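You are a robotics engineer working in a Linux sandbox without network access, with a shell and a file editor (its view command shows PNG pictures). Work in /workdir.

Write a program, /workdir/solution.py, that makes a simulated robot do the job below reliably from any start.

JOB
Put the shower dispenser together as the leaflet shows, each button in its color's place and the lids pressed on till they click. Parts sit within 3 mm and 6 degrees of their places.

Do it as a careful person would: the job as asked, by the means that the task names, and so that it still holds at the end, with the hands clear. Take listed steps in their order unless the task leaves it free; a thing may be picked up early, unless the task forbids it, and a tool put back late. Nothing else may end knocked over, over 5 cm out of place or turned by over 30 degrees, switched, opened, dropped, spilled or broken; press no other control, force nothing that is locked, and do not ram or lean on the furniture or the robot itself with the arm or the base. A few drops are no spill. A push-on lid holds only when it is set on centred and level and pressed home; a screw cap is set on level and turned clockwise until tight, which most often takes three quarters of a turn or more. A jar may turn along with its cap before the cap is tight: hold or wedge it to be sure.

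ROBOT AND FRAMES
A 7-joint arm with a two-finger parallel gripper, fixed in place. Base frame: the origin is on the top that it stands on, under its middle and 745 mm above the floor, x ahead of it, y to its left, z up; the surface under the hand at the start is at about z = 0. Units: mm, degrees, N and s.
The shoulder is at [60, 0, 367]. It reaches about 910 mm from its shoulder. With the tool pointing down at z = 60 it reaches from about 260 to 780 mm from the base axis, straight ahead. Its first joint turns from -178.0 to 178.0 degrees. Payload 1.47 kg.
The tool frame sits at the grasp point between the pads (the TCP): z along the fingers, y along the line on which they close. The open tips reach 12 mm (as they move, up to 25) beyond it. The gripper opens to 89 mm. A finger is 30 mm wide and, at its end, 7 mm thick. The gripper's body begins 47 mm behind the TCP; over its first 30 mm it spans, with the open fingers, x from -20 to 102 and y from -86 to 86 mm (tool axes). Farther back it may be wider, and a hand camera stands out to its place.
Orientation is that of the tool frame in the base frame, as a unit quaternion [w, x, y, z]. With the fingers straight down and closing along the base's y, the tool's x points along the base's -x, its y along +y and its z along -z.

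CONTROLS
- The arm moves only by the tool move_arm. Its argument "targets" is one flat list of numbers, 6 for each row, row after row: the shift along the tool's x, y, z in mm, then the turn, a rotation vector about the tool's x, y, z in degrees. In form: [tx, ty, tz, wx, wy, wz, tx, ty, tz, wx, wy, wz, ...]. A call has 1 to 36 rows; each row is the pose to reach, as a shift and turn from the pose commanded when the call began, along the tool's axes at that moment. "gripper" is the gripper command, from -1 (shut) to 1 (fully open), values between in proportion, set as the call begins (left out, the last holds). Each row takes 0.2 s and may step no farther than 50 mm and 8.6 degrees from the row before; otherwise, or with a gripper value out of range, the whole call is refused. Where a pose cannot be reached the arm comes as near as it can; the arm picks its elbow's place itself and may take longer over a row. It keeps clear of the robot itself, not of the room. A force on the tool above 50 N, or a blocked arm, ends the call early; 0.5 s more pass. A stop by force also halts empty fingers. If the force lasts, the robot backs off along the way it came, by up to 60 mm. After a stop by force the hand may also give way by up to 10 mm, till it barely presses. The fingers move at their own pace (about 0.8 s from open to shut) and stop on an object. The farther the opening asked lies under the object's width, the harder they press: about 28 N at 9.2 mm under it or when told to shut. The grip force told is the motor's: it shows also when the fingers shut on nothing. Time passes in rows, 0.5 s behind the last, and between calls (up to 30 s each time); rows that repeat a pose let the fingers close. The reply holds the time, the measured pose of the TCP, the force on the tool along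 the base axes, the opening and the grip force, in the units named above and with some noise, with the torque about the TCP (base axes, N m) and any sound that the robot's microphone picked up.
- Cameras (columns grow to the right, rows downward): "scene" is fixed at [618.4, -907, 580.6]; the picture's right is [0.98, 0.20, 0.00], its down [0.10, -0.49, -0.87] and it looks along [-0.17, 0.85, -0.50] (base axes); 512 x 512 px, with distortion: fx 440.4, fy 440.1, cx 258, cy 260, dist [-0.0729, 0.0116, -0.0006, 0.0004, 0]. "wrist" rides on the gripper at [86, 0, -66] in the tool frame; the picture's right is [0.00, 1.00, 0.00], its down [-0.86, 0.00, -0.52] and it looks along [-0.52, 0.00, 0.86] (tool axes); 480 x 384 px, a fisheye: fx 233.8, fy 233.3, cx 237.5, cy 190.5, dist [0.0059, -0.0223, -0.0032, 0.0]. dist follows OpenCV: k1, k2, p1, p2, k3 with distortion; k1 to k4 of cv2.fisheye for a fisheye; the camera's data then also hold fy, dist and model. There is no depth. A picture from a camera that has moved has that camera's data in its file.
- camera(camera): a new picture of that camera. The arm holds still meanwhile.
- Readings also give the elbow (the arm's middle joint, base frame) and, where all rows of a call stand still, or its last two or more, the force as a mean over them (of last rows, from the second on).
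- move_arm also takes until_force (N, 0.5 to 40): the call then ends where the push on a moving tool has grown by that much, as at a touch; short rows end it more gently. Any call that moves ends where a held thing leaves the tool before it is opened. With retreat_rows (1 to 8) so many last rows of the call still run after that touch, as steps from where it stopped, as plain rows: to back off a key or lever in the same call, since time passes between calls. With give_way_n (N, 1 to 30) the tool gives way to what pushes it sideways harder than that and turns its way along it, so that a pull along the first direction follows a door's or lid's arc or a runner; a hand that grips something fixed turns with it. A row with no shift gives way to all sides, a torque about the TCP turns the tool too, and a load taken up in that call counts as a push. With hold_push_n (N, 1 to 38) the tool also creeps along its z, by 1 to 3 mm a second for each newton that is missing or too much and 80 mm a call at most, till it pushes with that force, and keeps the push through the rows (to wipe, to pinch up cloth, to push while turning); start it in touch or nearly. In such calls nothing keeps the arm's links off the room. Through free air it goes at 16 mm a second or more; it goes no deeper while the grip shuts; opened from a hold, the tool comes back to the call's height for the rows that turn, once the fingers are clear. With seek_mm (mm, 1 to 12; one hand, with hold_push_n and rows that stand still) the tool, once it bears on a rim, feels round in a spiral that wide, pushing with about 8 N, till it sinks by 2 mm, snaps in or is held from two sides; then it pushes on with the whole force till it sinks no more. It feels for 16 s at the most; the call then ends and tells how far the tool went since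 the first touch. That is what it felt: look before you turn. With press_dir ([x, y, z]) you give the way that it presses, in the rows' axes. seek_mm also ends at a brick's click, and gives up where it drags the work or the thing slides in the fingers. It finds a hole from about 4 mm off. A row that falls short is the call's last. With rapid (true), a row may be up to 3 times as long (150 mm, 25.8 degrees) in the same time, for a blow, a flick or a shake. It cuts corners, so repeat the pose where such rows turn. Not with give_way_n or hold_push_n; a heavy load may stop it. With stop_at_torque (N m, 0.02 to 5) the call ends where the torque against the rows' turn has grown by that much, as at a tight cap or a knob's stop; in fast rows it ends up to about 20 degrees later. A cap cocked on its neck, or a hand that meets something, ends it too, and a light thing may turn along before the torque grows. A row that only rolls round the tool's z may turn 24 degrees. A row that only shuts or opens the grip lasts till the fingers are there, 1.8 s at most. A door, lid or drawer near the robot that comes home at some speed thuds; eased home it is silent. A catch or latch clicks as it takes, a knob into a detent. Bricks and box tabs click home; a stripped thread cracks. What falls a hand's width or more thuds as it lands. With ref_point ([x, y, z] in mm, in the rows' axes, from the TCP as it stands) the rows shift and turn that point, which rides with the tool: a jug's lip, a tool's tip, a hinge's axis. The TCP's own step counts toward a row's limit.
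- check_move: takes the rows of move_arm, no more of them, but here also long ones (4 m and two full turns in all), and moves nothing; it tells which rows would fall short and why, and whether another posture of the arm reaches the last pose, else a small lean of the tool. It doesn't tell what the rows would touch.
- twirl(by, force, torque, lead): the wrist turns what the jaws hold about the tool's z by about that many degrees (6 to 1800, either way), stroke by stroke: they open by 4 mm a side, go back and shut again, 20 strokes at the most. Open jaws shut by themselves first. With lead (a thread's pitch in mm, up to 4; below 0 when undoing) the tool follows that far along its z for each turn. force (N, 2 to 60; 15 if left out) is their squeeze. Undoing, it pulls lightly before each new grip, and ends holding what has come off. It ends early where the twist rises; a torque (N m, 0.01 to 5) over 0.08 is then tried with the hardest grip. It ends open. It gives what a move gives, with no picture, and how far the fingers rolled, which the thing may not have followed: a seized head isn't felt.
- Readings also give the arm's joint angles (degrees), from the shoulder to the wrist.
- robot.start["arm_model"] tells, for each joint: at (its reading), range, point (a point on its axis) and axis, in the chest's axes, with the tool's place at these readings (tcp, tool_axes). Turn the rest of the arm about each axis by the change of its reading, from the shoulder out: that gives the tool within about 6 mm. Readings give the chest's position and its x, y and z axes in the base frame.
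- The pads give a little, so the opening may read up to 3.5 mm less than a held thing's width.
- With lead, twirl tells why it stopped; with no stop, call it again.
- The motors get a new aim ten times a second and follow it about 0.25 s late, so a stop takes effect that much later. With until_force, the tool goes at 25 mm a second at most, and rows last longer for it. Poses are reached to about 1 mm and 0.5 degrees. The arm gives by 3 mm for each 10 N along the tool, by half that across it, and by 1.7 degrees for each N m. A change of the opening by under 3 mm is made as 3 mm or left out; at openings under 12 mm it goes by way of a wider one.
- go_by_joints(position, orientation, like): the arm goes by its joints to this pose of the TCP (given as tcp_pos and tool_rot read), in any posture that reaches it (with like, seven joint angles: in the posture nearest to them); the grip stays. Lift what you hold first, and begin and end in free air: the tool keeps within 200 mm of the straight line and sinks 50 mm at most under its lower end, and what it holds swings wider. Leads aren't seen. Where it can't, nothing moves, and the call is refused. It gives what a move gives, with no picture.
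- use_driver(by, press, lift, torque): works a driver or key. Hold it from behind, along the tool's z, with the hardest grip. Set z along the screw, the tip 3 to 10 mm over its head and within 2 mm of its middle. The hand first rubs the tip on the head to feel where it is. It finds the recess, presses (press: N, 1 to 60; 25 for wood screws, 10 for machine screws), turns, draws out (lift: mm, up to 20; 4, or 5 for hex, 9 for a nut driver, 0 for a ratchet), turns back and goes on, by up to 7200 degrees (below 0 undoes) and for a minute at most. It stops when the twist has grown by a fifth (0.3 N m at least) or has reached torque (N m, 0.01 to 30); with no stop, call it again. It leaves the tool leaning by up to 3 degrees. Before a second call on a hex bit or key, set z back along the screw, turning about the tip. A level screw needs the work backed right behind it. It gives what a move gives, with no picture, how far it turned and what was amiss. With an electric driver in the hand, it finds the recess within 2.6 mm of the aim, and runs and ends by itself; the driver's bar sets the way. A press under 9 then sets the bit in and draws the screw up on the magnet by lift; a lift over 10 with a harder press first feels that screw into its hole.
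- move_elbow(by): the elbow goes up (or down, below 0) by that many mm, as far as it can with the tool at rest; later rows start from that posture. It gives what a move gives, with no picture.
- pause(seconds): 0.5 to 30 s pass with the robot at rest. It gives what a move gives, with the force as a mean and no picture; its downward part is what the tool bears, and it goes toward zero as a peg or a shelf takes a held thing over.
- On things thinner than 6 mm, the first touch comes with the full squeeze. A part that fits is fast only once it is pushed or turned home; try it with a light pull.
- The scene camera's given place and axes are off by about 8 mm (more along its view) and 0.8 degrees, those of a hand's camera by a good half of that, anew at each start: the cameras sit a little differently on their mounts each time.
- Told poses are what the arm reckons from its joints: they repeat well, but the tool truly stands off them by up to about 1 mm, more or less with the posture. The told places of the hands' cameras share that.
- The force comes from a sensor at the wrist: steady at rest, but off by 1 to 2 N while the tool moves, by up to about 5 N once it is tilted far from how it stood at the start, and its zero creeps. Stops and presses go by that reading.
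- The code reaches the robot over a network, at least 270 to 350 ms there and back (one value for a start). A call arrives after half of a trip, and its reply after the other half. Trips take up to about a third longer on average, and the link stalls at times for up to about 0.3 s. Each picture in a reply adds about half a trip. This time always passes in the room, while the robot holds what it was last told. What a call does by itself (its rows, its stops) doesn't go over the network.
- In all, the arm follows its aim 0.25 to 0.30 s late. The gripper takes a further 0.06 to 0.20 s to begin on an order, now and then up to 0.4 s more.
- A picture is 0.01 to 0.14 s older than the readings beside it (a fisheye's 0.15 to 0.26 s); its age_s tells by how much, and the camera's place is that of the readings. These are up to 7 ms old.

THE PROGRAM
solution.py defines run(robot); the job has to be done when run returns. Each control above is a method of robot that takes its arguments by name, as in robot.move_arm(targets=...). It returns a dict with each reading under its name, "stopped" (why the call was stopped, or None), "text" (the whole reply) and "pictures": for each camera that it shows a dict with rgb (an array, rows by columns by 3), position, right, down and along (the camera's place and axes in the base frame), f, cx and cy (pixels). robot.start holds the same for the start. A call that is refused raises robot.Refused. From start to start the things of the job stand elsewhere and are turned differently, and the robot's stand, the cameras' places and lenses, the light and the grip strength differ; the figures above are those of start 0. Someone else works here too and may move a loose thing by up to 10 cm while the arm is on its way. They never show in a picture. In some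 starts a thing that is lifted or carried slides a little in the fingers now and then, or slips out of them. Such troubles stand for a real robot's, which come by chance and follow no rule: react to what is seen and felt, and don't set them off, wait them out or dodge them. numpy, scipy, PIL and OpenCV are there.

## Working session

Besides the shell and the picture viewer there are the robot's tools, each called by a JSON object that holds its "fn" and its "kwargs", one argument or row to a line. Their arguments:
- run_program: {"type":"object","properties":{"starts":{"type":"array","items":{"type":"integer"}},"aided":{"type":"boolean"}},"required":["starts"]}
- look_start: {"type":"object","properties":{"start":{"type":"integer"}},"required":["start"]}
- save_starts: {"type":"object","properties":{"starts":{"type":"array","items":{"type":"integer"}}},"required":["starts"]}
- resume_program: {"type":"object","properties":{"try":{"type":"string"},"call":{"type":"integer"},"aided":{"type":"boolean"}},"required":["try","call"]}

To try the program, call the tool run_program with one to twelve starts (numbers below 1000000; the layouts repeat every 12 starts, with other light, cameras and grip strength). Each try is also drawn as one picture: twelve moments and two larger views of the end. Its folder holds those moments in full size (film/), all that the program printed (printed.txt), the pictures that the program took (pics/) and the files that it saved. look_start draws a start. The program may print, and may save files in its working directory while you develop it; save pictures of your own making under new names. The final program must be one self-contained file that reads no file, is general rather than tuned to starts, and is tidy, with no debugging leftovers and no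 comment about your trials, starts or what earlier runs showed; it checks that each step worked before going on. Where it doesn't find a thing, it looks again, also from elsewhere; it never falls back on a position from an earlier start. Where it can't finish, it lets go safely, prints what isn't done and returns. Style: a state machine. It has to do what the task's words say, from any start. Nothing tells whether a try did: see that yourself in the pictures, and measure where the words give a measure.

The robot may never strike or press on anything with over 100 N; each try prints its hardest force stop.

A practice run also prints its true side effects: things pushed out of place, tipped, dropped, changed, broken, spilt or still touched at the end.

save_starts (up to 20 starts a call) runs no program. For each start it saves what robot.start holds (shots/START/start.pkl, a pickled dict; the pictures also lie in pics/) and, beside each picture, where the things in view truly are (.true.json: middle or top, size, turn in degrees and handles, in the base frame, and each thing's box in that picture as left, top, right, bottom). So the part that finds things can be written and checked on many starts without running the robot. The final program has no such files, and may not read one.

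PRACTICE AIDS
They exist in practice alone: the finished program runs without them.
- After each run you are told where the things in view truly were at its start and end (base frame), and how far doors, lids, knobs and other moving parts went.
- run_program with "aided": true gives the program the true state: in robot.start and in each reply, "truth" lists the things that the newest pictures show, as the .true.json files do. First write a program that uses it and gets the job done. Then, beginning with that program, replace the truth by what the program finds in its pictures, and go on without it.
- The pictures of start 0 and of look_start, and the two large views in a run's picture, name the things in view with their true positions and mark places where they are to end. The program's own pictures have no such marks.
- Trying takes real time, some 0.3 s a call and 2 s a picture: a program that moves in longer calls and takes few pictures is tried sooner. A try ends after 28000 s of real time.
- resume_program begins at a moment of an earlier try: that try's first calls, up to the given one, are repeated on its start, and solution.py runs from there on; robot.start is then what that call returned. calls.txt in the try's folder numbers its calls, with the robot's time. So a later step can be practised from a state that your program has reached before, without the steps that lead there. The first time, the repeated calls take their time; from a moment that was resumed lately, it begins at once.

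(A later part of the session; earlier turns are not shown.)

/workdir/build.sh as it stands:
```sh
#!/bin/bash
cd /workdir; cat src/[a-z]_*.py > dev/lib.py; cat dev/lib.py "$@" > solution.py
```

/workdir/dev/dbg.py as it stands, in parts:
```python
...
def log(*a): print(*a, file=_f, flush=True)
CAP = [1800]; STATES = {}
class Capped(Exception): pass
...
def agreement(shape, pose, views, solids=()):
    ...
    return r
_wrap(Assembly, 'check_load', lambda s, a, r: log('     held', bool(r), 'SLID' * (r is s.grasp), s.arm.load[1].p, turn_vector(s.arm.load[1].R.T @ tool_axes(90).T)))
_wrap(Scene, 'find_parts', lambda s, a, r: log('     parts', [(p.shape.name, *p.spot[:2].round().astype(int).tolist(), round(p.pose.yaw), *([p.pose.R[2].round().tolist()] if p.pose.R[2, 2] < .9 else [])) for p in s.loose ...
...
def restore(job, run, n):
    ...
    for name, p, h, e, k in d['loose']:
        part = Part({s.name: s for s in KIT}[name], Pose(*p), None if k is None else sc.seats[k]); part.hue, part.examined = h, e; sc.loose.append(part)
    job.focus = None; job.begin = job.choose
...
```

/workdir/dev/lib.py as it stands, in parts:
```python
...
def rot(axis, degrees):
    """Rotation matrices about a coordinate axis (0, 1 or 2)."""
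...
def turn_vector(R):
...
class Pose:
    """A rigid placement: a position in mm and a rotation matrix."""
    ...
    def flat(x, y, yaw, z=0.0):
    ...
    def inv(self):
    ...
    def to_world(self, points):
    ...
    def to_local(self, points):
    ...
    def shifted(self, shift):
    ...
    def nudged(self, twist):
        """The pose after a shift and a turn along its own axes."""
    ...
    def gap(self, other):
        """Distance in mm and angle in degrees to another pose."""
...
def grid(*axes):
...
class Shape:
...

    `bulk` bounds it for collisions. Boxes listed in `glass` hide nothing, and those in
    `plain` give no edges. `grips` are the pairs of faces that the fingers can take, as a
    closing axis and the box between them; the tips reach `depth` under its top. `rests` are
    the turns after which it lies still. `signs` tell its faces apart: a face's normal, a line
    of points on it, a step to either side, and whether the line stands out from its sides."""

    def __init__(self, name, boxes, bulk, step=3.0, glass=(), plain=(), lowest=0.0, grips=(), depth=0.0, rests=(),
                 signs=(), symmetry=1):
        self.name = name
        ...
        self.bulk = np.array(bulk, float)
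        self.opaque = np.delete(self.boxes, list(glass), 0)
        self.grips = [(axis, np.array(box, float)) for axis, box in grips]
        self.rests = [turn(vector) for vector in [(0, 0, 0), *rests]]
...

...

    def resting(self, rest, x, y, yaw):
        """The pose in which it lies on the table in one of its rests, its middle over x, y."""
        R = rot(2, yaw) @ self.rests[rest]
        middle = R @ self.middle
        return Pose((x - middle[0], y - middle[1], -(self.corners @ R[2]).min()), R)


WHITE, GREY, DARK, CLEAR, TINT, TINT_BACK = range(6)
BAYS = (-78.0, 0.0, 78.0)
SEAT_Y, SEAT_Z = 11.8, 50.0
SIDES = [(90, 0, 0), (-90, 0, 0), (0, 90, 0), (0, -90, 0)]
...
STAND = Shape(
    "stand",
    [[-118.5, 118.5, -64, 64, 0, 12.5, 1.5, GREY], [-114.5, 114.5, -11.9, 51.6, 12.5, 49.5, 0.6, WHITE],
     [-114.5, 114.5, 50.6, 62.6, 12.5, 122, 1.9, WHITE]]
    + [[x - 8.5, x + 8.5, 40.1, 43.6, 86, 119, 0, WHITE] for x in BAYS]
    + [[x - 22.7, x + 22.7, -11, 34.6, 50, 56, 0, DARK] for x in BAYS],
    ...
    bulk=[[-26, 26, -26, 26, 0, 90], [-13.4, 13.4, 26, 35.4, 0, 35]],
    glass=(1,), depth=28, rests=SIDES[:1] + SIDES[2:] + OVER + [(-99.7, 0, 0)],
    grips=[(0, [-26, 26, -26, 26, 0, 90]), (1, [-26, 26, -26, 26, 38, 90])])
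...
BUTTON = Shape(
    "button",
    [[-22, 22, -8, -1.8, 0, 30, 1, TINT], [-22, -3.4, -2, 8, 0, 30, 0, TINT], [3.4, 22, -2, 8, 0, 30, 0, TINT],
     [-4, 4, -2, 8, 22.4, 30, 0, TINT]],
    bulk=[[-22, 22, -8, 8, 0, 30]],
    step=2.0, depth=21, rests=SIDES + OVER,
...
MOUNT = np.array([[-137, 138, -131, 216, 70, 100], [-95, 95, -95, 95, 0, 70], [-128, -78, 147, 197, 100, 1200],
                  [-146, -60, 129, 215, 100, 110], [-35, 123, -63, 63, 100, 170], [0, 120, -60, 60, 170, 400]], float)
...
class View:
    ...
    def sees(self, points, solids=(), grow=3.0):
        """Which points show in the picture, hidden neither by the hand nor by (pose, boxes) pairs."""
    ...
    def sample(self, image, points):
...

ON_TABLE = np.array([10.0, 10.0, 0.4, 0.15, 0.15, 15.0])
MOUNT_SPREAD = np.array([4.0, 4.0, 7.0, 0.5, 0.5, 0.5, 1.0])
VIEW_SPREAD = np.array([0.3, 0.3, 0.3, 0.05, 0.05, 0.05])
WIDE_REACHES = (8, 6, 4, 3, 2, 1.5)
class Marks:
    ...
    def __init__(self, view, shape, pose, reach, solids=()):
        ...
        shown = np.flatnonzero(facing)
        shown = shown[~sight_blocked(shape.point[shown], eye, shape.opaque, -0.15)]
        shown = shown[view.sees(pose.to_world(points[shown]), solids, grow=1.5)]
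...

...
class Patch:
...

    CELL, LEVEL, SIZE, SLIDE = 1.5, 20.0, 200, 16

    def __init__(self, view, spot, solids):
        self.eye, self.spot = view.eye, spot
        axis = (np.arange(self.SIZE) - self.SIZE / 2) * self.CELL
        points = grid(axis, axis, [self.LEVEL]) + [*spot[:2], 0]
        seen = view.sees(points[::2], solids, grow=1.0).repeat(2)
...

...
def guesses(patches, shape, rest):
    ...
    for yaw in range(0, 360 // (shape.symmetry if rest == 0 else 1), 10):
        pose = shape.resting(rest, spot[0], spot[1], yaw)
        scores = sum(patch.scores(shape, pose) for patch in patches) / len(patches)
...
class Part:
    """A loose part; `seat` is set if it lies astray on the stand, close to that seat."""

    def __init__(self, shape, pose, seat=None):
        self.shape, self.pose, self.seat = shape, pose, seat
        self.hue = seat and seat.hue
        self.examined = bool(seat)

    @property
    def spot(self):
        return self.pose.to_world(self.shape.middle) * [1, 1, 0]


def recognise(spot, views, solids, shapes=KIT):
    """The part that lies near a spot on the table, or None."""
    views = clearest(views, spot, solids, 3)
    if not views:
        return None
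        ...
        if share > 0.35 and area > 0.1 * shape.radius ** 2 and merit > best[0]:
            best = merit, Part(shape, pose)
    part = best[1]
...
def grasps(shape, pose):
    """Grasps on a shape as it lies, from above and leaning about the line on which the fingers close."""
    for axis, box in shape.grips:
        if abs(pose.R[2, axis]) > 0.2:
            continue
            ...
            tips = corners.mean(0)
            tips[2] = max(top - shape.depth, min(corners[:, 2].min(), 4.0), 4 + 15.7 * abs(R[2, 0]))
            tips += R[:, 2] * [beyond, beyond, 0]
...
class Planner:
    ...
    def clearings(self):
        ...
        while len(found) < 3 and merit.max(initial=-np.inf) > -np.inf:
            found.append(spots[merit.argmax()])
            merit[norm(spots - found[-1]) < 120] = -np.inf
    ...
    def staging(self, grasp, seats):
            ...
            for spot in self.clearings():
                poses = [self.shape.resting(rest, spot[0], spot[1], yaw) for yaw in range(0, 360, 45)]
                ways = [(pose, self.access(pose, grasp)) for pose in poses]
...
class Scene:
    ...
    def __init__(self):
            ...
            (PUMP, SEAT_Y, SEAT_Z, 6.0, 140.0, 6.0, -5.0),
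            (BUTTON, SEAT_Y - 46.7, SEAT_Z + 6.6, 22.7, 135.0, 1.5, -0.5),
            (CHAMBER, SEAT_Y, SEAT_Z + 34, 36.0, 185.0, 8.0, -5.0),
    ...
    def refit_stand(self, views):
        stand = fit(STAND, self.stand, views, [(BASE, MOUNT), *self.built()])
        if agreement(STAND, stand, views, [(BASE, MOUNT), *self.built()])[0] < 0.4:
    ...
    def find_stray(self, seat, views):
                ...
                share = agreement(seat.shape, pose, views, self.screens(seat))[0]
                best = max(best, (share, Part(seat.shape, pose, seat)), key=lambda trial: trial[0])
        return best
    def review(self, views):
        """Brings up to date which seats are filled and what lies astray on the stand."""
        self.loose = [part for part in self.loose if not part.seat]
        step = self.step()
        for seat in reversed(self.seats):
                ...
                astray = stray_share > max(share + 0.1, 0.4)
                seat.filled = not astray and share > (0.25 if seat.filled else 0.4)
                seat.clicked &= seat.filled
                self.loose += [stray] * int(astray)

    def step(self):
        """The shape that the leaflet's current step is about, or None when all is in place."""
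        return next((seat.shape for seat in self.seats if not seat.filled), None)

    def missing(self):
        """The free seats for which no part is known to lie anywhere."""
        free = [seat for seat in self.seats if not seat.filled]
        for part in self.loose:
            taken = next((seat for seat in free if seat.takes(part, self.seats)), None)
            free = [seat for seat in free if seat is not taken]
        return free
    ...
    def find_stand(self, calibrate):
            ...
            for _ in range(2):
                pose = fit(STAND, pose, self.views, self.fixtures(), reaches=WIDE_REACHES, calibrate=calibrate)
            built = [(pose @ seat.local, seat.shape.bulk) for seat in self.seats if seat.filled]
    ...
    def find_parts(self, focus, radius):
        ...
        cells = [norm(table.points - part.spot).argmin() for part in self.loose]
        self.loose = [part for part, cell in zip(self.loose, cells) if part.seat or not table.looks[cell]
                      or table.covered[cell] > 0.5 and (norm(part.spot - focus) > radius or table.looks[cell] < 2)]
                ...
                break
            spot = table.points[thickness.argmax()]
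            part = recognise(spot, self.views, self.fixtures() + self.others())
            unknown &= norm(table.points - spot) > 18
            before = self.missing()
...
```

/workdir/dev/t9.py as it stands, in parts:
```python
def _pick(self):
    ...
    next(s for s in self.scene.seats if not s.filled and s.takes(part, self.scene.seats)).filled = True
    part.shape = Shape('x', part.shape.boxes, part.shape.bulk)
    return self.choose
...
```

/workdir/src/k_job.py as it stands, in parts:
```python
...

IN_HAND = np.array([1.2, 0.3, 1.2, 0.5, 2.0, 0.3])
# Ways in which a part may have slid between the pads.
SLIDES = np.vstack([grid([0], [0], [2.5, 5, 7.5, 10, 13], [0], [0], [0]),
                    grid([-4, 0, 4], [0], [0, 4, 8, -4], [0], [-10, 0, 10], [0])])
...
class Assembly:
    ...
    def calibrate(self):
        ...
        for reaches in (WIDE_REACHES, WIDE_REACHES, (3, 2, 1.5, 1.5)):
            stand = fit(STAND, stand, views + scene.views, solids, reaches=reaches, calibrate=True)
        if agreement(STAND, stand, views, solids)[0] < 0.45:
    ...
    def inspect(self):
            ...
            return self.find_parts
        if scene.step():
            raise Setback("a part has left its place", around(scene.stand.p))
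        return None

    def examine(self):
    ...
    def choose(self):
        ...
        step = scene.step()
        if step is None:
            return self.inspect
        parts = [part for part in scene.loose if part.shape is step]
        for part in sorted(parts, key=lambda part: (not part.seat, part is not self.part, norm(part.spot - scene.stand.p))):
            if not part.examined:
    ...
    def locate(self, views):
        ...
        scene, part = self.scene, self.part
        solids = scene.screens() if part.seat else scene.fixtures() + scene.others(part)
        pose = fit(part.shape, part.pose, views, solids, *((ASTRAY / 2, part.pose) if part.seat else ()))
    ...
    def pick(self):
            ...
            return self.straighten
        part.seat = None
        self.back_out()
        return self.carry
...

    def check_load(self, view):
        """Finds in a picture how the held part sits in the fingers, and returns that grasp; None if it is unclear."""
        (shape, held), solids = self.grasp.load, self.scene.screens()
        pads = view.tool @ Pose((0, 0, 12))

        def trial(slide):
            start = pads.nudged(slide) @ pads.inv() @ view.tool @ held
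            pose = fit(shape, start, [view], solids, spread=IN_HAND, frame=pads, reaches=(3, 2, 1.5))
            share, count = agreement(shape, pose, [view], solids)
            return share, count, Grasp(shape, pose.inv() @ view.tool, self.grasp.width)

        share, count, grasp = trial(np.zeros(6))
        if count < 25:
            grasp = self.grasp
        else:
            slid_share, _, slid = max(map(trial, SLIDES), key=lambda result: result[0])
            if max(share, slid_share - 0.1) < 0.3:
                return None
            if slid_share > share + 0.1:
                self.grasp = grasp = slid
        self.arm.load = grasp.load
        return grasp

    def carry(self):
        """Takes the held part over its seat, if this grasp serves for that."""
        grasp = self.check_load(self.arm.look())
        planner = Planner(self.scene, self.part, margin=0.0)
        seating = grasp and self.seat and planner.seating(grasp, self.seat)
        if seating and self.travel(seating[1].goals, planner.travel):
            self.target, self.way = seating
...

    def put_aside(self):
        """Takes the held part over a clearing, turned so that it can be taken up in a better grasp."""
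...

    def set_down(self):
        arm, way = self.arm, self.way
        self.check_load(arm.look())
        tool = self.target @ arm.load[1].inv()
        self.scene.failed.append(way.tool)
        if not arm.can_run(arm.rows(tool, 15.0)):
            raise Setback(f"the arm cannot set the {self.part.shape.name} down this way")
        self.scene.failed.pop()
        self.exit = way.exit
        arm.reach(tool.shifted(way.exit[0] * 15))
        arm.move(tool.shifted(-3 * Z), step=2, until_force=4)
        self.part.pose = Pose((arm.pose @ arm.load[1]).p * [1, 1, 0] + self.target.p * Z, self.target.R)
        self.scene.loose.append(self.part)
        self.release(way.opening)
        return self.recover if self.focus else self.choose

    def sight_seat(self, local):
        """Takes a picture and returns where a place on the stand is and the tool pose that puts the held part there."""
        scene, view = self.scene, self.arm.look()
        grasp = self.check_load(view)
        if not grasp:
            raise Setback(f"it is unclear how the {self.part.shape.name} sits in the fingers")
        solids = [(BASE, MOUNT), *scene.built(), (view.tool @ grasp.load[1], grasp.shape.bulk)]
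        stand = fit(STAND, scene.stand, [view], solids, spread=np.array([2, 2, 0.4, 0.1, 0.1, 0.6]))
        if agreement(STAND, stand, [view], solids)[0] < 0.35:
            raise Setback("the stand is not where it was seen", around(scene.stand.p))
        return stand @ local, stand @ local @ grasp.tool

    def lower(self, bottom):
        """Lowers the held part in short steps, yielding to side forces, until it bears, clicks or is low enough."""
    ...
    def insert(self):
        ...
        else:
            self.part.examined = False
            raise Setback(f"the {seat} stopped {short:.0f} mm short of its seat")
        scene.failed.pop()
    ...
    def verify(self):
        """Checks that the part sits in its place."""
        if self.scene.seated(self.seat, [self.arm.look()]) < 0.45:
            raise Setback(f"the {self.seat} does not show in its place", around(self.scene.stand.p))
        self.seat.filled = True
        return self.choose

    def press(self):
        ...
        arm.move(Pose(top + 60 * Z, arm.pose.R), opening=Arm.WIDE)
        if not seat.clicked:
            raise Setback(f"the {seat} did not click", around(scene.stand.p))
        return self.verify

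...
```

```bash
cd /workdir && export OMP_NUM_THREADS=1; python dev/rep.py 026; for r in runs/02[2-6]*/; do awk -v r=$r '/^[a-z]/{st=$0} /trial/{p=t; t=$4} /SLID|held False/{print r, substr(st,1,34), p, t, $0}' $r/log.txt | cut -c6-170 | head -8; done
```

```text
026_start12 set_down@63 p60 p75 set_down@214 p69 S@306 b89 b85 b91 c56 c38 [right chamber does not show in its@599] <xxxxxxx.x... []> c43 [middle chamber does not show in it@699] <xxxxxxxxx... []> S@758 l77 S@825 l55 press@867 l74 l83 <xxxxxxxxxxxx []>
026_start13 p64 p82 set_down@188 p63 b82 b95 b94 [chamber is not where it was seen@462] <xxxxxx...... []> c51 c67 c62 l83 l84 set_down@845 l88x2 <xxxxxxxxxxxx []>
026_start16 [pump is not where it was seen@57] <............ []> p79 [pump is not where it was seen@170] <..x......... []> p71 p74 S@370 [middle button stopped 20 mm short @479] set_down@485 b2x5 [middle button does not show in its@626] <xxx......... [('middle button', 0.6, 4.9, -17.4, 43.9, -1.2, -0.3)]> straighten@666 b72x5 b96 b5 [right button does not show in its @806] <xxxxx....... [('right button', 0.4, 3.4, -16.9, 38.2, 0.8, -0.1)]> straighten@845 b64 c52 c48 c49 l77x7 set_down@1240 l77x7 l91x7 <xxxxxxxxxxxx []>
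026_start20 p77 p75 p68 b91 b93 b88 c45 c47 c61 l83 l82 l84 <xxxxxxxxxxxx []>
026_start21 set_down@67 p65 p60 p75 b84 [button slipped out of fingers@342] <xxx.x....... []> S@413 b23x3 [right button does not show in its @473] <xxx.x....... []> <xxx.x....... []> [no button was found within reach@568] <xxx.x....... []> b94 [no button was found within reach@699] <xxxxx....... []> [no button was found within reach@776] <xxxxx....... []> [no button was found within reach@849] <xxxxx....... []> [no button was found within reach@938] <xxxxx....... []>
026_start22 p70 p70 p80 b87 set_down@331 b90 set_down@441 b51 [right chamber stopped 37 mm short @689] set_down@694 c63 [right chamber stopped 38 mm short @942] set_down@951 [right chamber stopped 38 mm short @1127] set_down@1132 c48 [right chamber stopped 14 mm short @1383] set_down@1393
022_start16/ insert t=110 pump right pump        held False [-0.4 -0.  34.7] [ -0.   -0.7 180. ]
026_start12/ insert t=377 button middle button 0.11/41 0.11/41      held True SLID [-4.9  0.1 35.8] [-14.1  -0.    0. ]
026_start12/ carry t=896 lid left lid 0.68/63 0.68/63      held True SLID [-0.8  0.  31.9] [-0.2 -0.4 90. ]
026_start12/ insert t=916 lid left lid 0.07/46 0.07/46      held True SLID [-1.3  0.1 36.2] [-2.  -2.2 90. ]
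026_start12/ carry t=976 lid middle lid 0.66/63 0.66/63      held True SLID [-6.8  0.  36.1] [-4.8 -5.1 90. ]
026_start16/ insert t=446 button middle button 0.41/64 0.41/64      held True SLID [-6.4  0.1 31.7] [  -0.2   21.4 -178.7]
026_start16/ insert t=446 button middle button 0.65/64 0.65/64      held True SLID [-2.1  0.2 28.8] [  -0.2   21.4 -178.6]
026_start16/ insert t=446 button middle button 0.60/63 0.60/63      held True SLID [-5.6  0.1 31.2] [  -0.2   20.8 -178.7]
026_start21/ insert t=493 button right button 0.63/45 0.63/45      held True SLID [-15.7   0.   26.6] [-39.7  -0.    0. ]awk: fatal: cannot open file `runs/023_start12//log.txt' for reading: No such file or directory
awk: fatal: cannot open file `runs/024_start12//log.txt' for reading: No such file or directory
```

```bash
cd /workdir && cp -r src /workdir/dev/src_026 && python - <<'E'
import re
def sub(f,a,b,n=1):
    s=open(f'src/{f}.py').read()
    assert s.count(a)>=1,(f,a)
    if n==1: assert s.count(a)==1,(f,a,s.count(a))
    open(f'src/{f}.py','w').write(s.replace(a,b))
# shapes
sub('b_shapes','''    `bulk` bounds it for collisions. Boxes listed in `glass` hide nothing, and those in
    `plain` give no edges. `grips` are the pairs of faces that the fingers can take, as a
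    closing axis and the box between them; the tips reach `depth` under its top. `rests` are
    the turns after which it lies still. `signs` tell its faces apart: a face's normal, a line
    of points on it, a step to either side, and whether the line stands out from its sides."""

    def __init__(self, name, boxes, bulk, step=3.0, glass=(), plain=(), lowest=0.0, grips=(), depth=0.0, rests=(),
                 signs=(), symmetry=1):''','''    `bulk` bounds it for collisions. Boxes listed in `plain` give no edges. `grips` are the
    pairs of faces that the fingers can take, as a closing axis and the box between them; the
    tips reach `depth` under its top. `rests` are the turns after which it lies still. `signs`
    tell its faces apart: a face's normal, a line of points on it, a step to either side, and
    whether the line stands out from its sides."""

    def __init__(self, name, boxes, bulk, step=3.0, plain=(), lowest=0.0, grips=(), depth=0.0, rests=(), signs=(),
                 symmetry=1):''')
sub('b_shapes','        self.opaque = np.delete(self.boxes, list(glass), 0)\n','')
sub('b_shapes','glass=(1,), ','')
sub('b_shapes','''    def resting(self, rest, x, y, yaw):
        """The pose in which it lies on the table in one of its rests, its middle over x, y."""
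        R = rot(2, yaw) @ self.rests[rest]
        middle = R @ self.middle
        return Pose((x - middle[0], y - middle[1], -(self.corners @ R[2]).min()), R)''','''    def resting(self, rest, spot, yaw):
        """The pose in which it lies on a level surface in one of its rests, its middle over a spot of that surface."""
        R = rot(2, yaw) @ self.rests[rest]
        return Pose(spot - [*(R @ self.middle)[:2], (self.corners @ R[2]).min()], R)''')
sub('b_shapes','WHITE, GREY, DARK, CLEAR, TINT, TINT_BACK = range(6)','WHITE, GREY, DARK, CLEAR, TINT = range(5)')
sub('b_shapes','SEAT_Y, SEAT_Z = 11.8, 50.0','SEAT_Y, SEAT_Z, PLATE_Z = 12.2, 50.0, 12.5')
sub('g_fit','shape.opaque','shape.boxes')
sub('g_fit','ON_TABLE = np.array([10.0, 10.0, 0.4, 0.15, 0.15, 15.0])\n','ON_TABLE = np.array([10.0, 10.0, 0.4, 0.15, 0.15, 15.0])\nFLAT = np.array([10.0, 10.0, 0.005, 0.002, 0.002, 15.0])\n')
sub('j_scene','.opaque','.boxes',0)
# find
sub('h_find','CELL, LEVEL, SIZE, SLIDE = 1.5, 20.0, 200, 16','CELL, SIZE, SLIDE = 1.5, 200, 16')
sub('h_find','self.eye, self.spot = view.eye, spot\n','self.eye, self.spot, self.level = view.eye, spot, spot[2] + 20\n')
sub('h_find','self.LEVEL','self.level',0)
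sub('h_find','shape.resting(rest, spot[0], spot[1], yaw)','shape.resting(rest, spot, yaw)')
sub('h_find','''    """A loose part; `seat` is set if it lies astray on the stand, close to that seat."""

    def __init__(self, shape, pose, seat=None):
        self.shape, self.pose, self.seat = shape, pose, seat
        self.hue = seat and seat.hue
        self.examined = bool(seat)

    @property
    def spot(self):
        return self.pose.to_world(self.shape.middle) * [1, 1, 0]
''','''    """A loose part on a surface at some `level`; `seat` is set if it lies astray close to that seat."""

    def __init__(self, shape, pose, level=0.0, seat=None):
        self.shape, self.pose, self.level, self.seat = shape, pose, level, seat
        self.hue = seat and seat.hue
        self.examined = level > 0

    @property
    def spot(self):
        return np.array([*self.pose.to_world(self.shape.middle)[:2], self.level])
''')
sub('h_find','best = merit, Part(shape, pose)','best = merit, Part(shape, pose, spot[2])')
sub('h_find','"""The part that lies near a spot on the table, or None."""','"""The part that lies near a spot on a level surface, or None."""')
# grasps
sub('i_grasp','''    for axis, box in shape.grips:
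        if abs''','''    floor = pose.to_world(shape.corners)[:, 2].min()
    for axis, box in shape.grips:
        if abs''')
sub('i_grasp','tips[2] = max(top - shape.depth, min(corners[:, 2].min(), 4.0), 4 + 15.7 * abs(R[2, 0]))','tips[2] = max(top - shape.depth, floor + 4 + 15.7 * abs(R[2, 0]))')
sub('i_grasp','found.append(spots[merit.argmax()])','found.append(spots[merit.argmax()] * [1, 1, 0])')
sub('i_grasp','self.shape.resting(rest, spot[0], spot[1], yaw)','self.shape.resting(rest, spot, yaw)')
# scene
sub('j_scene','(BUTTON, SEAT_Y - 46.7, SEAT_Z + 6.6, 22.7, 135.0, 1.5, -0.5)','(BUTTON, SEAT_Y - 47.1, SEAT_Z + 6.6, 22.7, 135.0, 1.5, 0.4)')
sub('j_scene','stand = fit(STAND, self.stand, views, [(BASE, MOUNT), *self.built()])','stand = fit(STAND, self.stand, views, [(BASE, MOUNT), *self.built()], FLAT)')
sub('j_scene','self.fixtures(), reaches=WIDE_REACHES, calibrate=calibrate)','self.fixtures(), FLAT, reaches=WIDE_REACHES, calibrate=calibrate)')
sub('j_scene','Part(seat.shape, pose, seat))','Part(seat.shape, pose, SEAT_Z, seat))')
sub('j_scene','''        self.loose = [part for part in self.loose if not part.seat]
''','''        self.loose = [part for part in self.loose if not part.level]
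''')
sub('j_scene','(0.25 if seat.filled else 0.4)','(0.38 if seat.filled else 0.47)')
sub('j_scene','''                self.loose += [stray] * int(astray)
''','''                self.loose += [stray] * int(astray)
        if any(seat.shape is BUTTON for seat in self.missing()):
            self.search_plate(views)

    def search_plate(self, views):
        """Looks for a button that has fallen onto the plate in front of the pumps."""
        spots = self.stand.to_world(grid(np.arange(-116, 117, 4), np.arange(-62, -15, 4), [PLATE_Z]))
        vivid = np.min([view.sample(view.vivid, spots + 8 * Z) for view in views], 0)
        part = vivid.max() > 0.5 and recognise(spots[vivid.argmax()], views, self.screens(), [BUTTON])
        if part and any(seat.takes(part, self.seats) for seat in self.missing()):
            self.loose.append(part)
''')
sub('j_scene','if part.seat or not table.looks[cell]','if part.level or not table.looks[cell]')
sub('j_scene','spot = table.points[thickness.argmax()]\n','spot = table.points[thickness.argmax()] * [1, 1, 0]\n')
# job
sub('k_job','solids, reaches=reaches, calibrate=True)','solids, FLAT, reaches=reaches, calibrate=True)')
sub('k_job','''        if scene.step():
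            raise Setback("a part has left its place", around(scene.stand.p))
        return None
''','''        if scene.missing():
            raise Setback("a part has left its place", around(scene.stand.p))
        return self.choose
''')
sub('k_job','''        if step is None:
            return self.inspect
''','''        if step is None:
            return None
''')
sub('k_job','key=lambda part: (not part.seat, part','key=lambda part: (-part.level, part')
sub('k_job','solids = scene.screens() if part.seat else','solids = scene.screens() if part.level else')
sub('k_job','''        part.seat = None
        self.back_out()''','''        part.seat = None
        self.back_out()''')
s=open('src/k_job.py').read()
a=s.index('    def check_load'); b=s.index('    def put_aside')
s=s[:a]+'''    def check_load(self, view):
        """Makes sure in a picture that the held part still sits as it was taken, and returns its exact grasp."""
        (shape, held), solids = self.grasp.load, self.scene.screens()
        pads = view.tool @ Pose((0, 0, 12))

        def trial(slide):
            start = pads.nudged(slide) @ pads.inv() @ view.tool @ held
            pose = fit(shape, start, [view], solids, spread=IN_HAND, frame=pads, reaches=(3, 2, 1.5))
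            return *agreement(shape, pose, [view], solids), pose

        share, count, pose = trial(np.zeros(6))
        if count < 25:
            return self.grasp
        if share < 0.3 or any(trial(slide)[0] > share + 0.1 for slide in SLIDES):
            raise Setback(f"the {shape.name} has slid in the fingers")
        grasp = Grasp(shape, pose.inv() @ view.tool, self.grasp.width)
        self.arm.load = grasp.load
        return grasp

    def carry(self):
        """Takes the held part over its seat, if this grasp serves for that."""
        planner = Planner(self.scene, self.part, margin=0.0)
        seating = self.seat and planner.seating(self.check_load(self.arm.look()), self.seat)
        if seating and self.travel(seating[1].goals, planner.travel):
            self.target, self.way = seating
            return self.insert
        return self.put_aside

'''+s[b:]
a=s.index('    def set_down'); b=s.index('    def lower')
s=s[:a]+'''    def set_down(self):
        """Lowers the held part until it touches the table, and lets go."""
        arm, part, way = self.arm, self.part, self.way
        self.scene.failed.append(way.tool)
        if not arm.can_run(arm.rows(way.tool, 15.0)):
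            raise Setback(f"the arm cannot set the {part.shape.name} down this way")
        self.scene.failed.pop()
        self.exit = way.exit
        arm.reach(way.tool.shifted(way.exit[0] * 25))
        arm.move(way.tool.shifted(-6 * Z), step=2, until_force=4)
        part.pose, part.level, part.examined = self.target.shifted((arm.pose.p - way.tool.p) * [1, 1, 0]), 0.0, False
        self.scene.loose.append(part)
        self.release(way.opening)
        return self.recover if self.focus else self.choose

    def sight_seat(self, local):
        """Takes a picture and returns where a place on the stand is and the tool pose that puts the held part there."""
        scene, view = self.scene, self.arm.look()
        grasp = self.check_load(view)
        solids = [(BASE, MOUNT), *scene.built(), (view.tool @ grasp.load[1], grasp.shape.bulk)]
        stand = fit(STAND, scene.stand, [view], solids, NUDGED)
        if agreement(STAND, stand, [view], solids)[0] < 0.35:
            raise Setback("the stand is not where it was seen", around(scene.stand.p))
        if (stand @ local).gap(scene.stand @ local)[0] < 2:
            stand = scene.stand
        return stand @ local, stand @ local @ grasp.tool

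'''+s[b:]
open('src/k_job.py','w').write(s)
sub('k_job','IN_HAND = np.array([1.2, 0.3, 1.2, 0.5, 2.0, 0.3])\n','IN_HAND = np.array([1.2, 0.3, 1.2, 0.5, 2.0, 0.3])\nNUDGED = np.array([2.0, 2.0, 0.4, 0.002, 0.002, 0.6])\n')
sub('k_job','''            self.part.examined = False
            raise Setback(f"the {seat} stopped {short:.0f} mm short of its seat")''','''            raise Setback(f"the {seat} stopped {short:.0f} mm short of its seat", around(scene.stand.p))''')
sub('k_job','''        """Checks that the part sits in its place."""''','''        """Checks that the part sits in its place, and has the whole stand looked over when that ends a step."""''')
sub('k_job','''        self.seat.filled = True
        return self.choose''','''        self.seat.filled = True
        return self.choose if self.scene.step() is self.seat.shape else self.inspect''')
sub('k_job','''        if not seat.clicked:
            raise Setback(f"the {seat} did not click"''','''        if not seat.clicked:
            seat.filled = False
            raise Setback(f"the {seat} did not click"''')
s=open('dev/dbg.py').read()
s=s.replace("""log('     held', bool(r), 'SLID' * (r is s.grasp), s.arm""","""log('     held', 'NOMINAL' * (r is s.grasp), s.arm""")
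s=s.replace("Pose(*p), None if k is None else sc.seats[k])","Pose(*p), 0.0 if k is None else SEAT_Z, None if k is None else sc.seats[k])")
s=s.replace("CAP = [1800]","CAP = [2400]")
open('dev/dbg.py','w').write(s)
E
./build.sh dev/dbg.py && python -c "
import sys; sys.path.insert(0,'dev'); import lib"; grep -n "opaque\|resting(" src/*.py
```

```text
src/b_shapes.py:58:    def resting(self, rest, spot, yaw):
src/h_find.py:46:        pose = shape.resting(rest, spot, yaw)
src/i_grasp.py:158:                poses = [self.shape.resting(rest, spot, yaw) for yaw in range(0, 360, 45)]
```

```bash
cd /workdir && python - <<'E'
def sub(f,a,b,n=1):
    s=open(f'src/{f}.py').read()
    assert s.count(a)==1,(f,a,s.count(a))
    open(f'src/{f}.py','w').write(s.replace(a,b))
sub('h_find','''    views = clearest(views, spot, solids, 3)
    if not views:''','''    if not views:''')
sub('j_scene','''            part = recognise(spot, self.views, self.fixtures() + self.others())
''','''            solids = self.fixtures() + self.others()
            part = recognise(spot, clearest(self.views, spot, solids, 3), solids)
''')
sub('j_scene','''        vivid = np.min([view.sample(view.vivid, spots + 8 * Z) for view in views], 0)
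        part = vivid.max() > 0.5 and''','''        seen = np.array([view.sees(spots + 8 * Z, self.screens()) for view in views])
        vivid = (seen * [view.sample(view.vivid, spots + 8 * Z) for view in views]).sum(0) / (seen.sum(0) + 1)
        part = vivid.max() > 0.4 and''')
E
./build.sh dev/dbg.py; cat > dev/t31.py <<'E'
import sys; sys.path.insert(0,'/workdir/dev')
from viz import *
L=load_log('026_start21'); St=pickle.load(open('/workdir/runs/026_start21/states.pkl','rb')); d=St[max(St)]
idx=[i for i,e in enumerate(L) if 'inspect' in e['where']]
print(idx); ims=[]
for k in range(0,len(idx)-2,3):
    es=[L[i] for i in idx[k:k+3]]; sc=Scene(); sc.stand=Pose.flat(*es[0]['stand'][0][:2],Pose(*es[0]['stand']).yaw)
    for s,v,f in zip(sc.seats,d['seats'],es[0]['filled']): s.filled,s.hue=f,v[2]
    views=[e['view'] for e in es]; sc.refit_stand(views); t=time.time(); sc.review(views)
    print(k,''.join('x' if s.filled else '.' for s in sc.seats),[(p.shape.name,sc.stand.to_local(p.pose.to_world(p.shape.middle)),turn_vector(sc.stand.R.T@p.pose.R),p.level) for p in sc.loose],round(time.time()-t,1),
      [(sc.stand.to_local(t['centre']),round(t['yaw']-sc.stand.yaw)) for t in es[1]['truth'] if 'button' in t['name'] and 20<t['centre'][2]<40])
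    if sc.loose and not ims:
        p=sc.loose[0]; ims=[draw(v,p.shape,p.pose,sc.screens(),pad=90) for v in views]; mont(ims,n=3)
        sc.leaflet=Pose(*d['leaflet']); sc.table.frame,sc.table.half=Pose(*d['frame']),d['half']
        pl=Planner(sc,p,1.5); t=time.time()
        for c,g,w,s in pl.plans(sc.seats_for(p)): print('  plan',round(c,1),w.tool.R[:,2],w.opening,s)
        print(time.time()-t)
E
export OMP_NUM_THREADS=1; python dev/t31.py
```

```text
[55, 56, 57, 72, 73, 74, 77, 78, 79, 93, 94, 95, 117, 118, 119, 133, 134, 135, 148, 149, 150, 167, 168, 169]
0 xxx.x....... [] 0.9 []
3 xxx.x....... [('button', array([ 78.07, -43.5 ,  27.42]), array([-0.01, -0.  ,  2.43]), np.float64(12.500262640850792))] 1.6 [(array([ 78.15, -43.59,  27.  ]), 3)]
  plan 11.7 [ 0.26  0.03 -0.97] 60.0 right button
  plan 13.7 [ 0.26  0.03 -0.97] 60.0 right button
  plan 18.3 [ 0.26  0.03 -0.97] 60.0 None
  plan 18.3 [ 0.26  0.03 -0.97] 60.0 None
1.6191942691802979
6 xxx.x....... [('button', array([ 77.94, -43.36,  27.44]), array([   0.  ,   -0.01, -177.3 ]), np.float64(12.500272352832333))] 1.5 [(array([ 78.18, -43.55,  27.  ]), 3)]
9 xxx.x....... [('button', array([ 78.1 , -43.35,  27.44]), array([-0.01, -0.  ,  2.94]), np.float64(12.5002935075127))] 1.5 [(array([ 78.29, -43.6 ,  27.  ]), 3)]
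12 xxxxx....... [('button', array([ 78.08, -43.5 ,  27.5 ]), array([-0.01, -0.01,  2.84]), np.float64(12.500275028429096))] 1.3 [(array([ 78.18, -43.55,  27.  ]), 3)]
15 xxxxx....... [('button', array([ 77.96, -43.63,  27.46]), array([-0.01, -0.  ,  2.53]), np.float64(12.500247836477401))] 1.4 [(array([ 78.12, -43.62,  27.  ]), 3)]
18 xxxxx....... [('button', array([ 78.03, -43.61,  27.44]), array([-0.01, -0.  ,  2.34]), np.float64(12.500252586591598))] 1.4 [(array([ 78.07, -43.44,  27.  ]), 3)]
21 xxxxx....... [('button', array([ 77.78, -43.18,  27.5 ]), array([  -0.  ,   -0.02, -176.77]), np.float64(12.500247169082698))] 1.4 [(array([ 78.08, -43.41,  27.  ]), 3)]
```

{"fn": "run_program", "kwargs": {
  "starts": [23,29,34,28,33,30],
  "aided": true
}}

```text
start 23: the program ran to its end; ended at 451 s after 226 calls; force stops 1, the hardest at 50 N; side effects: none; picture: runs/027_start23/film.png
truly, at the start (base frame, mm): dispenser stand middle [34.0, 496.0, 61.0], turned -38.0 degrees; orange button middle [-138.0, 309.0, 15.0], turned -15.0 degrees; soap chamber middle [38.0, 701.0, 45.0], turned -120.0 degrees; pump middle [-64.0, 252.0, 21.0], turned 167.0 degrees; purple button middle [-96.0, 419.0, 15.0], turned -33.0 degrees; soap chamber middle [448.0, 493.0, 45.0], turned -79.0 degrees; pump middle [-28.0, 363.0, 21.0], turned -121.0 degrees; green button middle [-262.0, 166.0, 15.0], turned -151.0 degrees; soap chamber middle [427.0, 604.0, 45.0], turned -102.0 degrees; chamber lid middle [243.0, 398.0, 11.0], turned -90.0 degrees; chamber lid middle [154.0, 640.0, 11.0], turned -84.0 degrees; chamber lid middle [241.0, 722.0, 11.0], turned -25.0 degrees
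truly, at the end (base frame, mm): dispenser stand middle [34.0, 496.0, 61.0], turned -38.0 degrees; pump middle [301.0, 260.0, 21.0], turned -45.0 degrees; orange button middle [-138.0, 309.0, 15.0], turned -15.0 degrees; soap chamber middle [38.0, 701.0, 45.0], turned -120.0 degrees; pump middle [33.0, 494.0, 71.0], turned -37.0 degrees; purple button middle [-96.0, 419.0, 15.0], turned -33.0 degrees; soap chamber middle [448.0, 493.0, 45.0], turned -79.0 degrees; pump middle [-28.0, 541.0, 71.0], turned -37.0 degrees; soap chamber middle [427.0, 604.0, 45.0], turned -102.0 degrees; chamber lid middle [243.0, 398.0, 11.0], turned -90.0 degrees; chamber lid middle [154.0, 640.0, 11.0], turned -84.0 degrees; chamber lid middle [241.0, 722.0, 11.0], turned -25.0 degrees
Setback: no pump was found within reach.
Setback: the arm was stopped on its way (the force on the tool passed its limit at 50 N (the readings are from after the stop); the commanded pose is now the measured one).
Setback: the arm was stopped on its way (the arm was blocked (arm near the robot's body); the commanded pose is now the measured one).
Setback: the arm was stopped on its way (the arm was blocked (arm near the robot's body); the commanded pose is now the measured one).
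Setback: the arm was stopped on its way (the arm was blocked (arm near the robot's body); the commanded pose is now the measured one).
Setback: the arm was stopped on its way (the arm was blocked (arm near the robot's body); the commanded pose is now the measured one).
Setback: the pump has slid in the fingers.
Setback: the pump has slid in the fingers.
Not done: right pump, left button, middle button, right button, left chamber, middle chamber, right chamber, left lid, middle lid, right lid.

start 29: the program ran to its end; ended at 2402 s after 992 calls; force stops 0; side effects: none; picture: runs/027_start29/film.png
truly, at the start (base frame, mm): dispenser stand middle [287.0, 301.0, 61.0], turned 88.0 degrees; pump middle [230.0, 106.0, 21.0], turned 7.0 degrees; orange button middle [130.0, 315.0, 15.0], turned 148.0 degrees; soap chamber middle [570.0, 506.0, 45.0], turned -50.0 degrees; pump middle [-184.0, 304.0, 21.0], turned 11.0 degrees; purple button middle [-298.0, 284.0, 15.0], turned -24.0 degrees; soap chamber middle [543.0, 362.0, 45.0], turned -61.0 degrees; pump middle [-95.0, 280.0, 21.0], turned 149.0 degrees; green button middle [165.0, 398.0, 15.0], turned -95.0 degrees; soap chamber middle [594.0, 221.0, 45.0], turned -142.0 degrees; chamber lid middle [452.0, 3.0, 11.0], turned -52.0 degrees; chamber lid middle [356.0, 55.0, 11.0], turned 171.0 degrees; chamber lid middle [419.0, 193.0, 11.0], turned -132.0 degrees; leaflet middle [-56.0, 540.0, 133.0], turned 2.0 degrees
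truly, at the end (base frame, mm): dispenser stand middle [287.0, 301.0, 61.0], turned 88.0 degrees; pump middle [293.0, 378.0, 71.0], turned 87.0 degrees; orange button middle [319.0, 222.0, 72.0], turned 88.0 degrees; soap chamber middle [270.0, 301.0, 129.0], turned 88.0 degrees; pump middle [286.0, 223.0, 71.0], turned 88.0 degrees; purple button middle [323.0, 299.0, 72.0], turned 88.0 degrees; soap chamber middle [274.0, 379.0, 129.0], turned 87.0 degrees; pump middle [290.0, 301.0, 71.0], turned 88.0 degrees; green button middle [326.0, 376.0, 72.0], turned 87.0 degrees; soap chamber middle [267.0, 224.0, 129.0], turned 87.0 degrees; chamber lid middle [617.0, 635.0, 11.0], turned -88.0 degrees; chamber lid middle [272.0, 223.0, 178.0], turned -3.0 degrees; chamber lid middle [275.0, 301.0, 178.0], turned -92.0 degrees
Setback: the pump has slid in the fingers.
Setback: the pump is not where it was seen.
Setback: the button slipped out of the fingers.
Setback: the lid has slid in the fingers.
Setback: the lid has slid in the fingers.
Setback: the lid has slid in the fingers.
Setback: the lid has slid in the fingers.
Setback: the lid slipped out of the fingers.
Setback: no lid was found within reach.
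Setback: no lid was found within reach.
Setback: no lid was found within reach.
CAPPED

start 34: the program ran to its end; ended at 2402 s after 1269 calls; force stops 0; side effects: none; picture: runs/027_start34/film.png
truly, at the start (base frame, mm): dispenser stand middle [284.0, 245.0, 61.0], turned 2.0 degrees; pump middle [-112.0, 392.0, 21.0], turned -119.0 degrees; orange button middle [-99.0, 265.0, 15.0], turned -64.0 degrees; soap chamber middle [285.0, 408.0, 45.0], turned 151.0 degrees; pump middle [172.0, 373.0, 21.0], turned 155.0 degrees; purple button middle [340.0, 106.0, 15.0], turned 118.0 degrees; soap chamber middle [497.0, 280.0, 45.0], turned -154.0 degrees; pump middle [32.0, 295.0, 21.0], turned 55.0 degrees; soap chamber middle [583.0, 251.0, 45.0], turned 10.0 degrees; chamber lid middle [551.0, 460.0, 11.0], turned -75.0 degrees; chamber lid middle [736.0, 289.0, 11.0], turned 155.0 degrees; chamber lid middle [449.0, 447.0, 11.0], turned 108.0 degrees; leaflet middle [-34.0, 540.0, 133.0], turned 0.0 degrees
truly, at the end (base frame, mm): dispenser stand middle [284.0, 246.0, 61.0], turned 2.0 degrees; pump middle [284.0, 244.0, 71.0], turned 2.0 degrees; orange button middle [207.0, 209.0, 72.0], turned 1.0 degrees; soap chamber middle [362.0, 265.0, 129.0], turned 2.0 degrees; pump middle [362.0, 246.0, 71.0], turned 2.0 degrees; purple button middle [284.0, 211.0, 72.0], turned 2.0 degrees; soap chamber middle [284.0, 263.0, 129.0], turned 2.0 degrees; pump middle [206.0, 242.0, 71.0], turned 2.0 degrees; green button middle [363.0, 213.0, 72.0], turned 2.0 degrees; soap chamber middle [206.0, 261.0, 129.0], turned 2.0 degrees; chamber lid middle [284.0, 258.0, 178.0], turned 2.0 degrees; chamber lid middle [343.0, 0.0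, 11.0], turned -90.0 degrees; chamber lid middle [362.0, 260.0, 178.0], turned 2.0 degrees
Setback: no button was found within reach.
CAPPED

start 28: the program ran to its end; ended at 1037 s after 622 calls; force stops 0; side effects: none; picture: runs/027_start28/film.png
truly, at the start (base frame, mm): dispenser stand middle [456.0, 61.0, 61.0], turned 45.0 degrees; pump middle [249.0, 5.0, 21.0], turned -67.0 degrees; orange button middle [138.0, 368.0, 15.0], turned -26.0 degrees; soap chamber middle [577.0, -32.0, 45.0], turned 75.0 degrees; pump middle [278.0, -88.0, 21.0], turned -40.0 degrees; purple button middle [242.0, 291.0, 15.0], turned 152.0 degrees; soap chamber middle [715.0, -128.0, 45.0], turned -66.0 degrees; pump middle [329.0, 146.0, 21.0], turned 73.0 degrees; green button middle [80.0, 421.0, 15.0], turned -80.0 degrees; soap chamber middle [477.0, -174.0, 45.0], turned -4.0 degrees; chamber lid middle [382.0, -309.0, 11.0], turned -37.0 degrees; chamber lid middle [470.0, -401.0, 11.0], turned -19.0 degrees; chamber lid middle [751.0, -267.0, 11.0], turned 30.0 degrees
truly, at the end (base frame, mm): dispenser stand middle [456.0, 61.0, 61.0], turned 45.0 degrees; pump middle [457.0, 59.0, 71.0], turned 45.0 degrees; orange button middle [425.0, -19.0, 72.0], turned 45.0 degrees; soap chamber middle [500.0, 128.0, 129.0], turned 45.0 degrees; pump middle [402.0, 5.0, 71.0], turned 45.0 degrees; purple button middle [481.0, 36.0, 72.0], turned 45.0 degrees; soap chamber middle [445.0, 73.0, 129.0], turned 44.0 degrees; pump middle [513.0, 114.0, 71.0], turned 45.0 degrees; green button middle [537.0, 90.0, 72.0], turned 45.0 degrees; soap chamber middle [389.0, 18.0, 129.0], turned 44.0 degrees; chamber lid middle [504.0, 124.0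, 178.0], turned 45.0 degrees; chamber lid middle [393.0, 14.0, 178.0], turned 44.0 degrees; chamber lid middle [448.0, 69.0, 178.0], turned 134.0 degrees; leaflet middle [335.0, 419.0, 133.0], turned -44.0 degrees
The dispenser is put together.

start 33: the program ran to its end; ended at 991 s after 598 calls; force stops 0; side effects: none; picture: runs/027_start33/film.png
truly, at the start (base frame, mm): dispenser stand middle [338.0, 213.0, 61.0], turned -86.0 degrees; pump middle [159.0, 208.0, 21.0], turned 11.0 degrees; soap chamber middle [540.0, 50.0, 45.0], turned -144.0 degrees; pump middle [45.0, 277.0, 21.0], turned 176.0 degrees; purple button middle [144.0, 287.0, 15.0], turned -11.0 degrees; soap chamber middle [575.0, 458.0, 45.0], turned -94.0 degrees; pump middle [-79.0, 288.0, 21.0], turned 171.0 degrees; green button middle [196.0, 370.0, 15.0], turned 79.0 degrees; soap chamber middle [534.0, 300.0, 45.0], turned -53.0 degrees; chamber lid middle [374.0, 414.0, 11.0], turned -8.0 degrees; chamber lid middle [718.0, 281.0, 11.0], turned -10.0 degrees; chamber lid middle [798.0, 388.0, 11.0], turned -35.0 degrees
truly, at the end (base frame, mm): dispenser stand middle [338.0, 213.0, 61.0], turned -86.0 degrees; pump middle [331.0, 291.0, 71.0], turned -86.0 degrees; orange button middle [298.0, 289.0, 72.0], turned -86.0 degrees; soap chamber middle [362.0, 137.0, 129.0], turned -85.0 degrees; pump middle [337.0, 213.0, 71.0], turned -86.0 degrees; purple button middle [304.0, 211.0, 72.0], turned -86.0 degrees; soap chamber middle [356.0, 215.0, 129.0], turned -85.0 degrees; pump middle [343.0, 136.0, 71.0], turned -86.0 degrees; green button middle [309.0, 134.0, 72.0], turned -86.0 degrees; soap chamber middle [350.0, 293.0, 129.0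], turned -86.0 degrees; chamber lid middle [351.0, 215.0, 178.0], turned 95.0 degrees; chamber lid middle [357.0, 137.0, 178.0], turned 95.0 degrees; chamber lid middle [345.0, 292.0, 178.0], turned -86.0 degrees
The dispenser is put together.

start 30: the program ran to its end; ended at 1293 s after 731 calls; force stops 0; side effects: none; picture: runs/027_start30/film.png
truly, at the start (base frame, mm): dispenser stand middle [346.0, -238.0, 61.0], turned 93.0 degrees; pump middle [186.0, -70.0, 21.0], turned -91.0 degrees; orange button middle [330.0, -7.0, 15.0], turned -133.0 degrees; soap chamber middle [398.0, -424.0, 45.0], turned -32.0 degrees; pump middle [268.0, 192.0, 21.0], turned -141.0 degrees; purple button middle [237.0, -286.0, 15.0], turned 129.0 degrees; soap chamber middle [226.0, -714.0, 45.0], turned 79.0 degrees; pump middle [249.0, 112.0, 21.0], turned -90.0 degrees; green button middle [391.0, 164.0, 15.0], turned -98.0 degrees; soap chamber middle [214.0, -602.0, 45.0], turned -135.0 degrees; chamber lid middle [124.0, -225.0, 11.0], turned 157.0 degrees; chamber lid middle [176.0, -479.0, 11.0], turned 84.0 degrees; chamber lid middle [171.0, -381.0, 11.0], turned 81.0 degrees
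truly, at the end (base frame, mm): dispenser stand middle [346.0, -238.0, 61.0], turned 93.0 degrees; pump middle [349.0, -238.0, 71.0], turned 93.0 degrees; orange button middle [386.0, -315.0, 72.0], turned 93.0 degrees; soap chamber middle [334.0, -318.0, 129.0], turned 93.0 degrees; pump middle [344.0, -161.0, 71.0], turned 93.0 degrees; purple button middle [382.0, -237.0, 72.0], turned 93.0 degrees; soap chamber middle [330.0, -240.0, 129.0], turned 93.0 degrees; pump middle [353.0, -316.0, 71.0], turned 93.0 degrees; green button middle [377.0, -159.0, 72.0], turned 93.0 degrees; soap chamber middle [326.0, -162.0, 129.0], turned 93.0 degrees; chamber lid middle [335.0, -239.0, 178.0], turned 3.0 degrees; chamber lid middle [331.0, -161.0, 178.0], turned -177.0 degrees; chamber lid middle [339.0, -317.0, 178.0], turned -177.0 degrees; leaflet middle [545.0, -29.0, 133.0], turned -91.0 degrees
Setback: the arm cannot get down to the pump this way.
Setback: the pump is not where it was seen.
Setback: the button has slid in the fingers.
The dispenser is put together.
```

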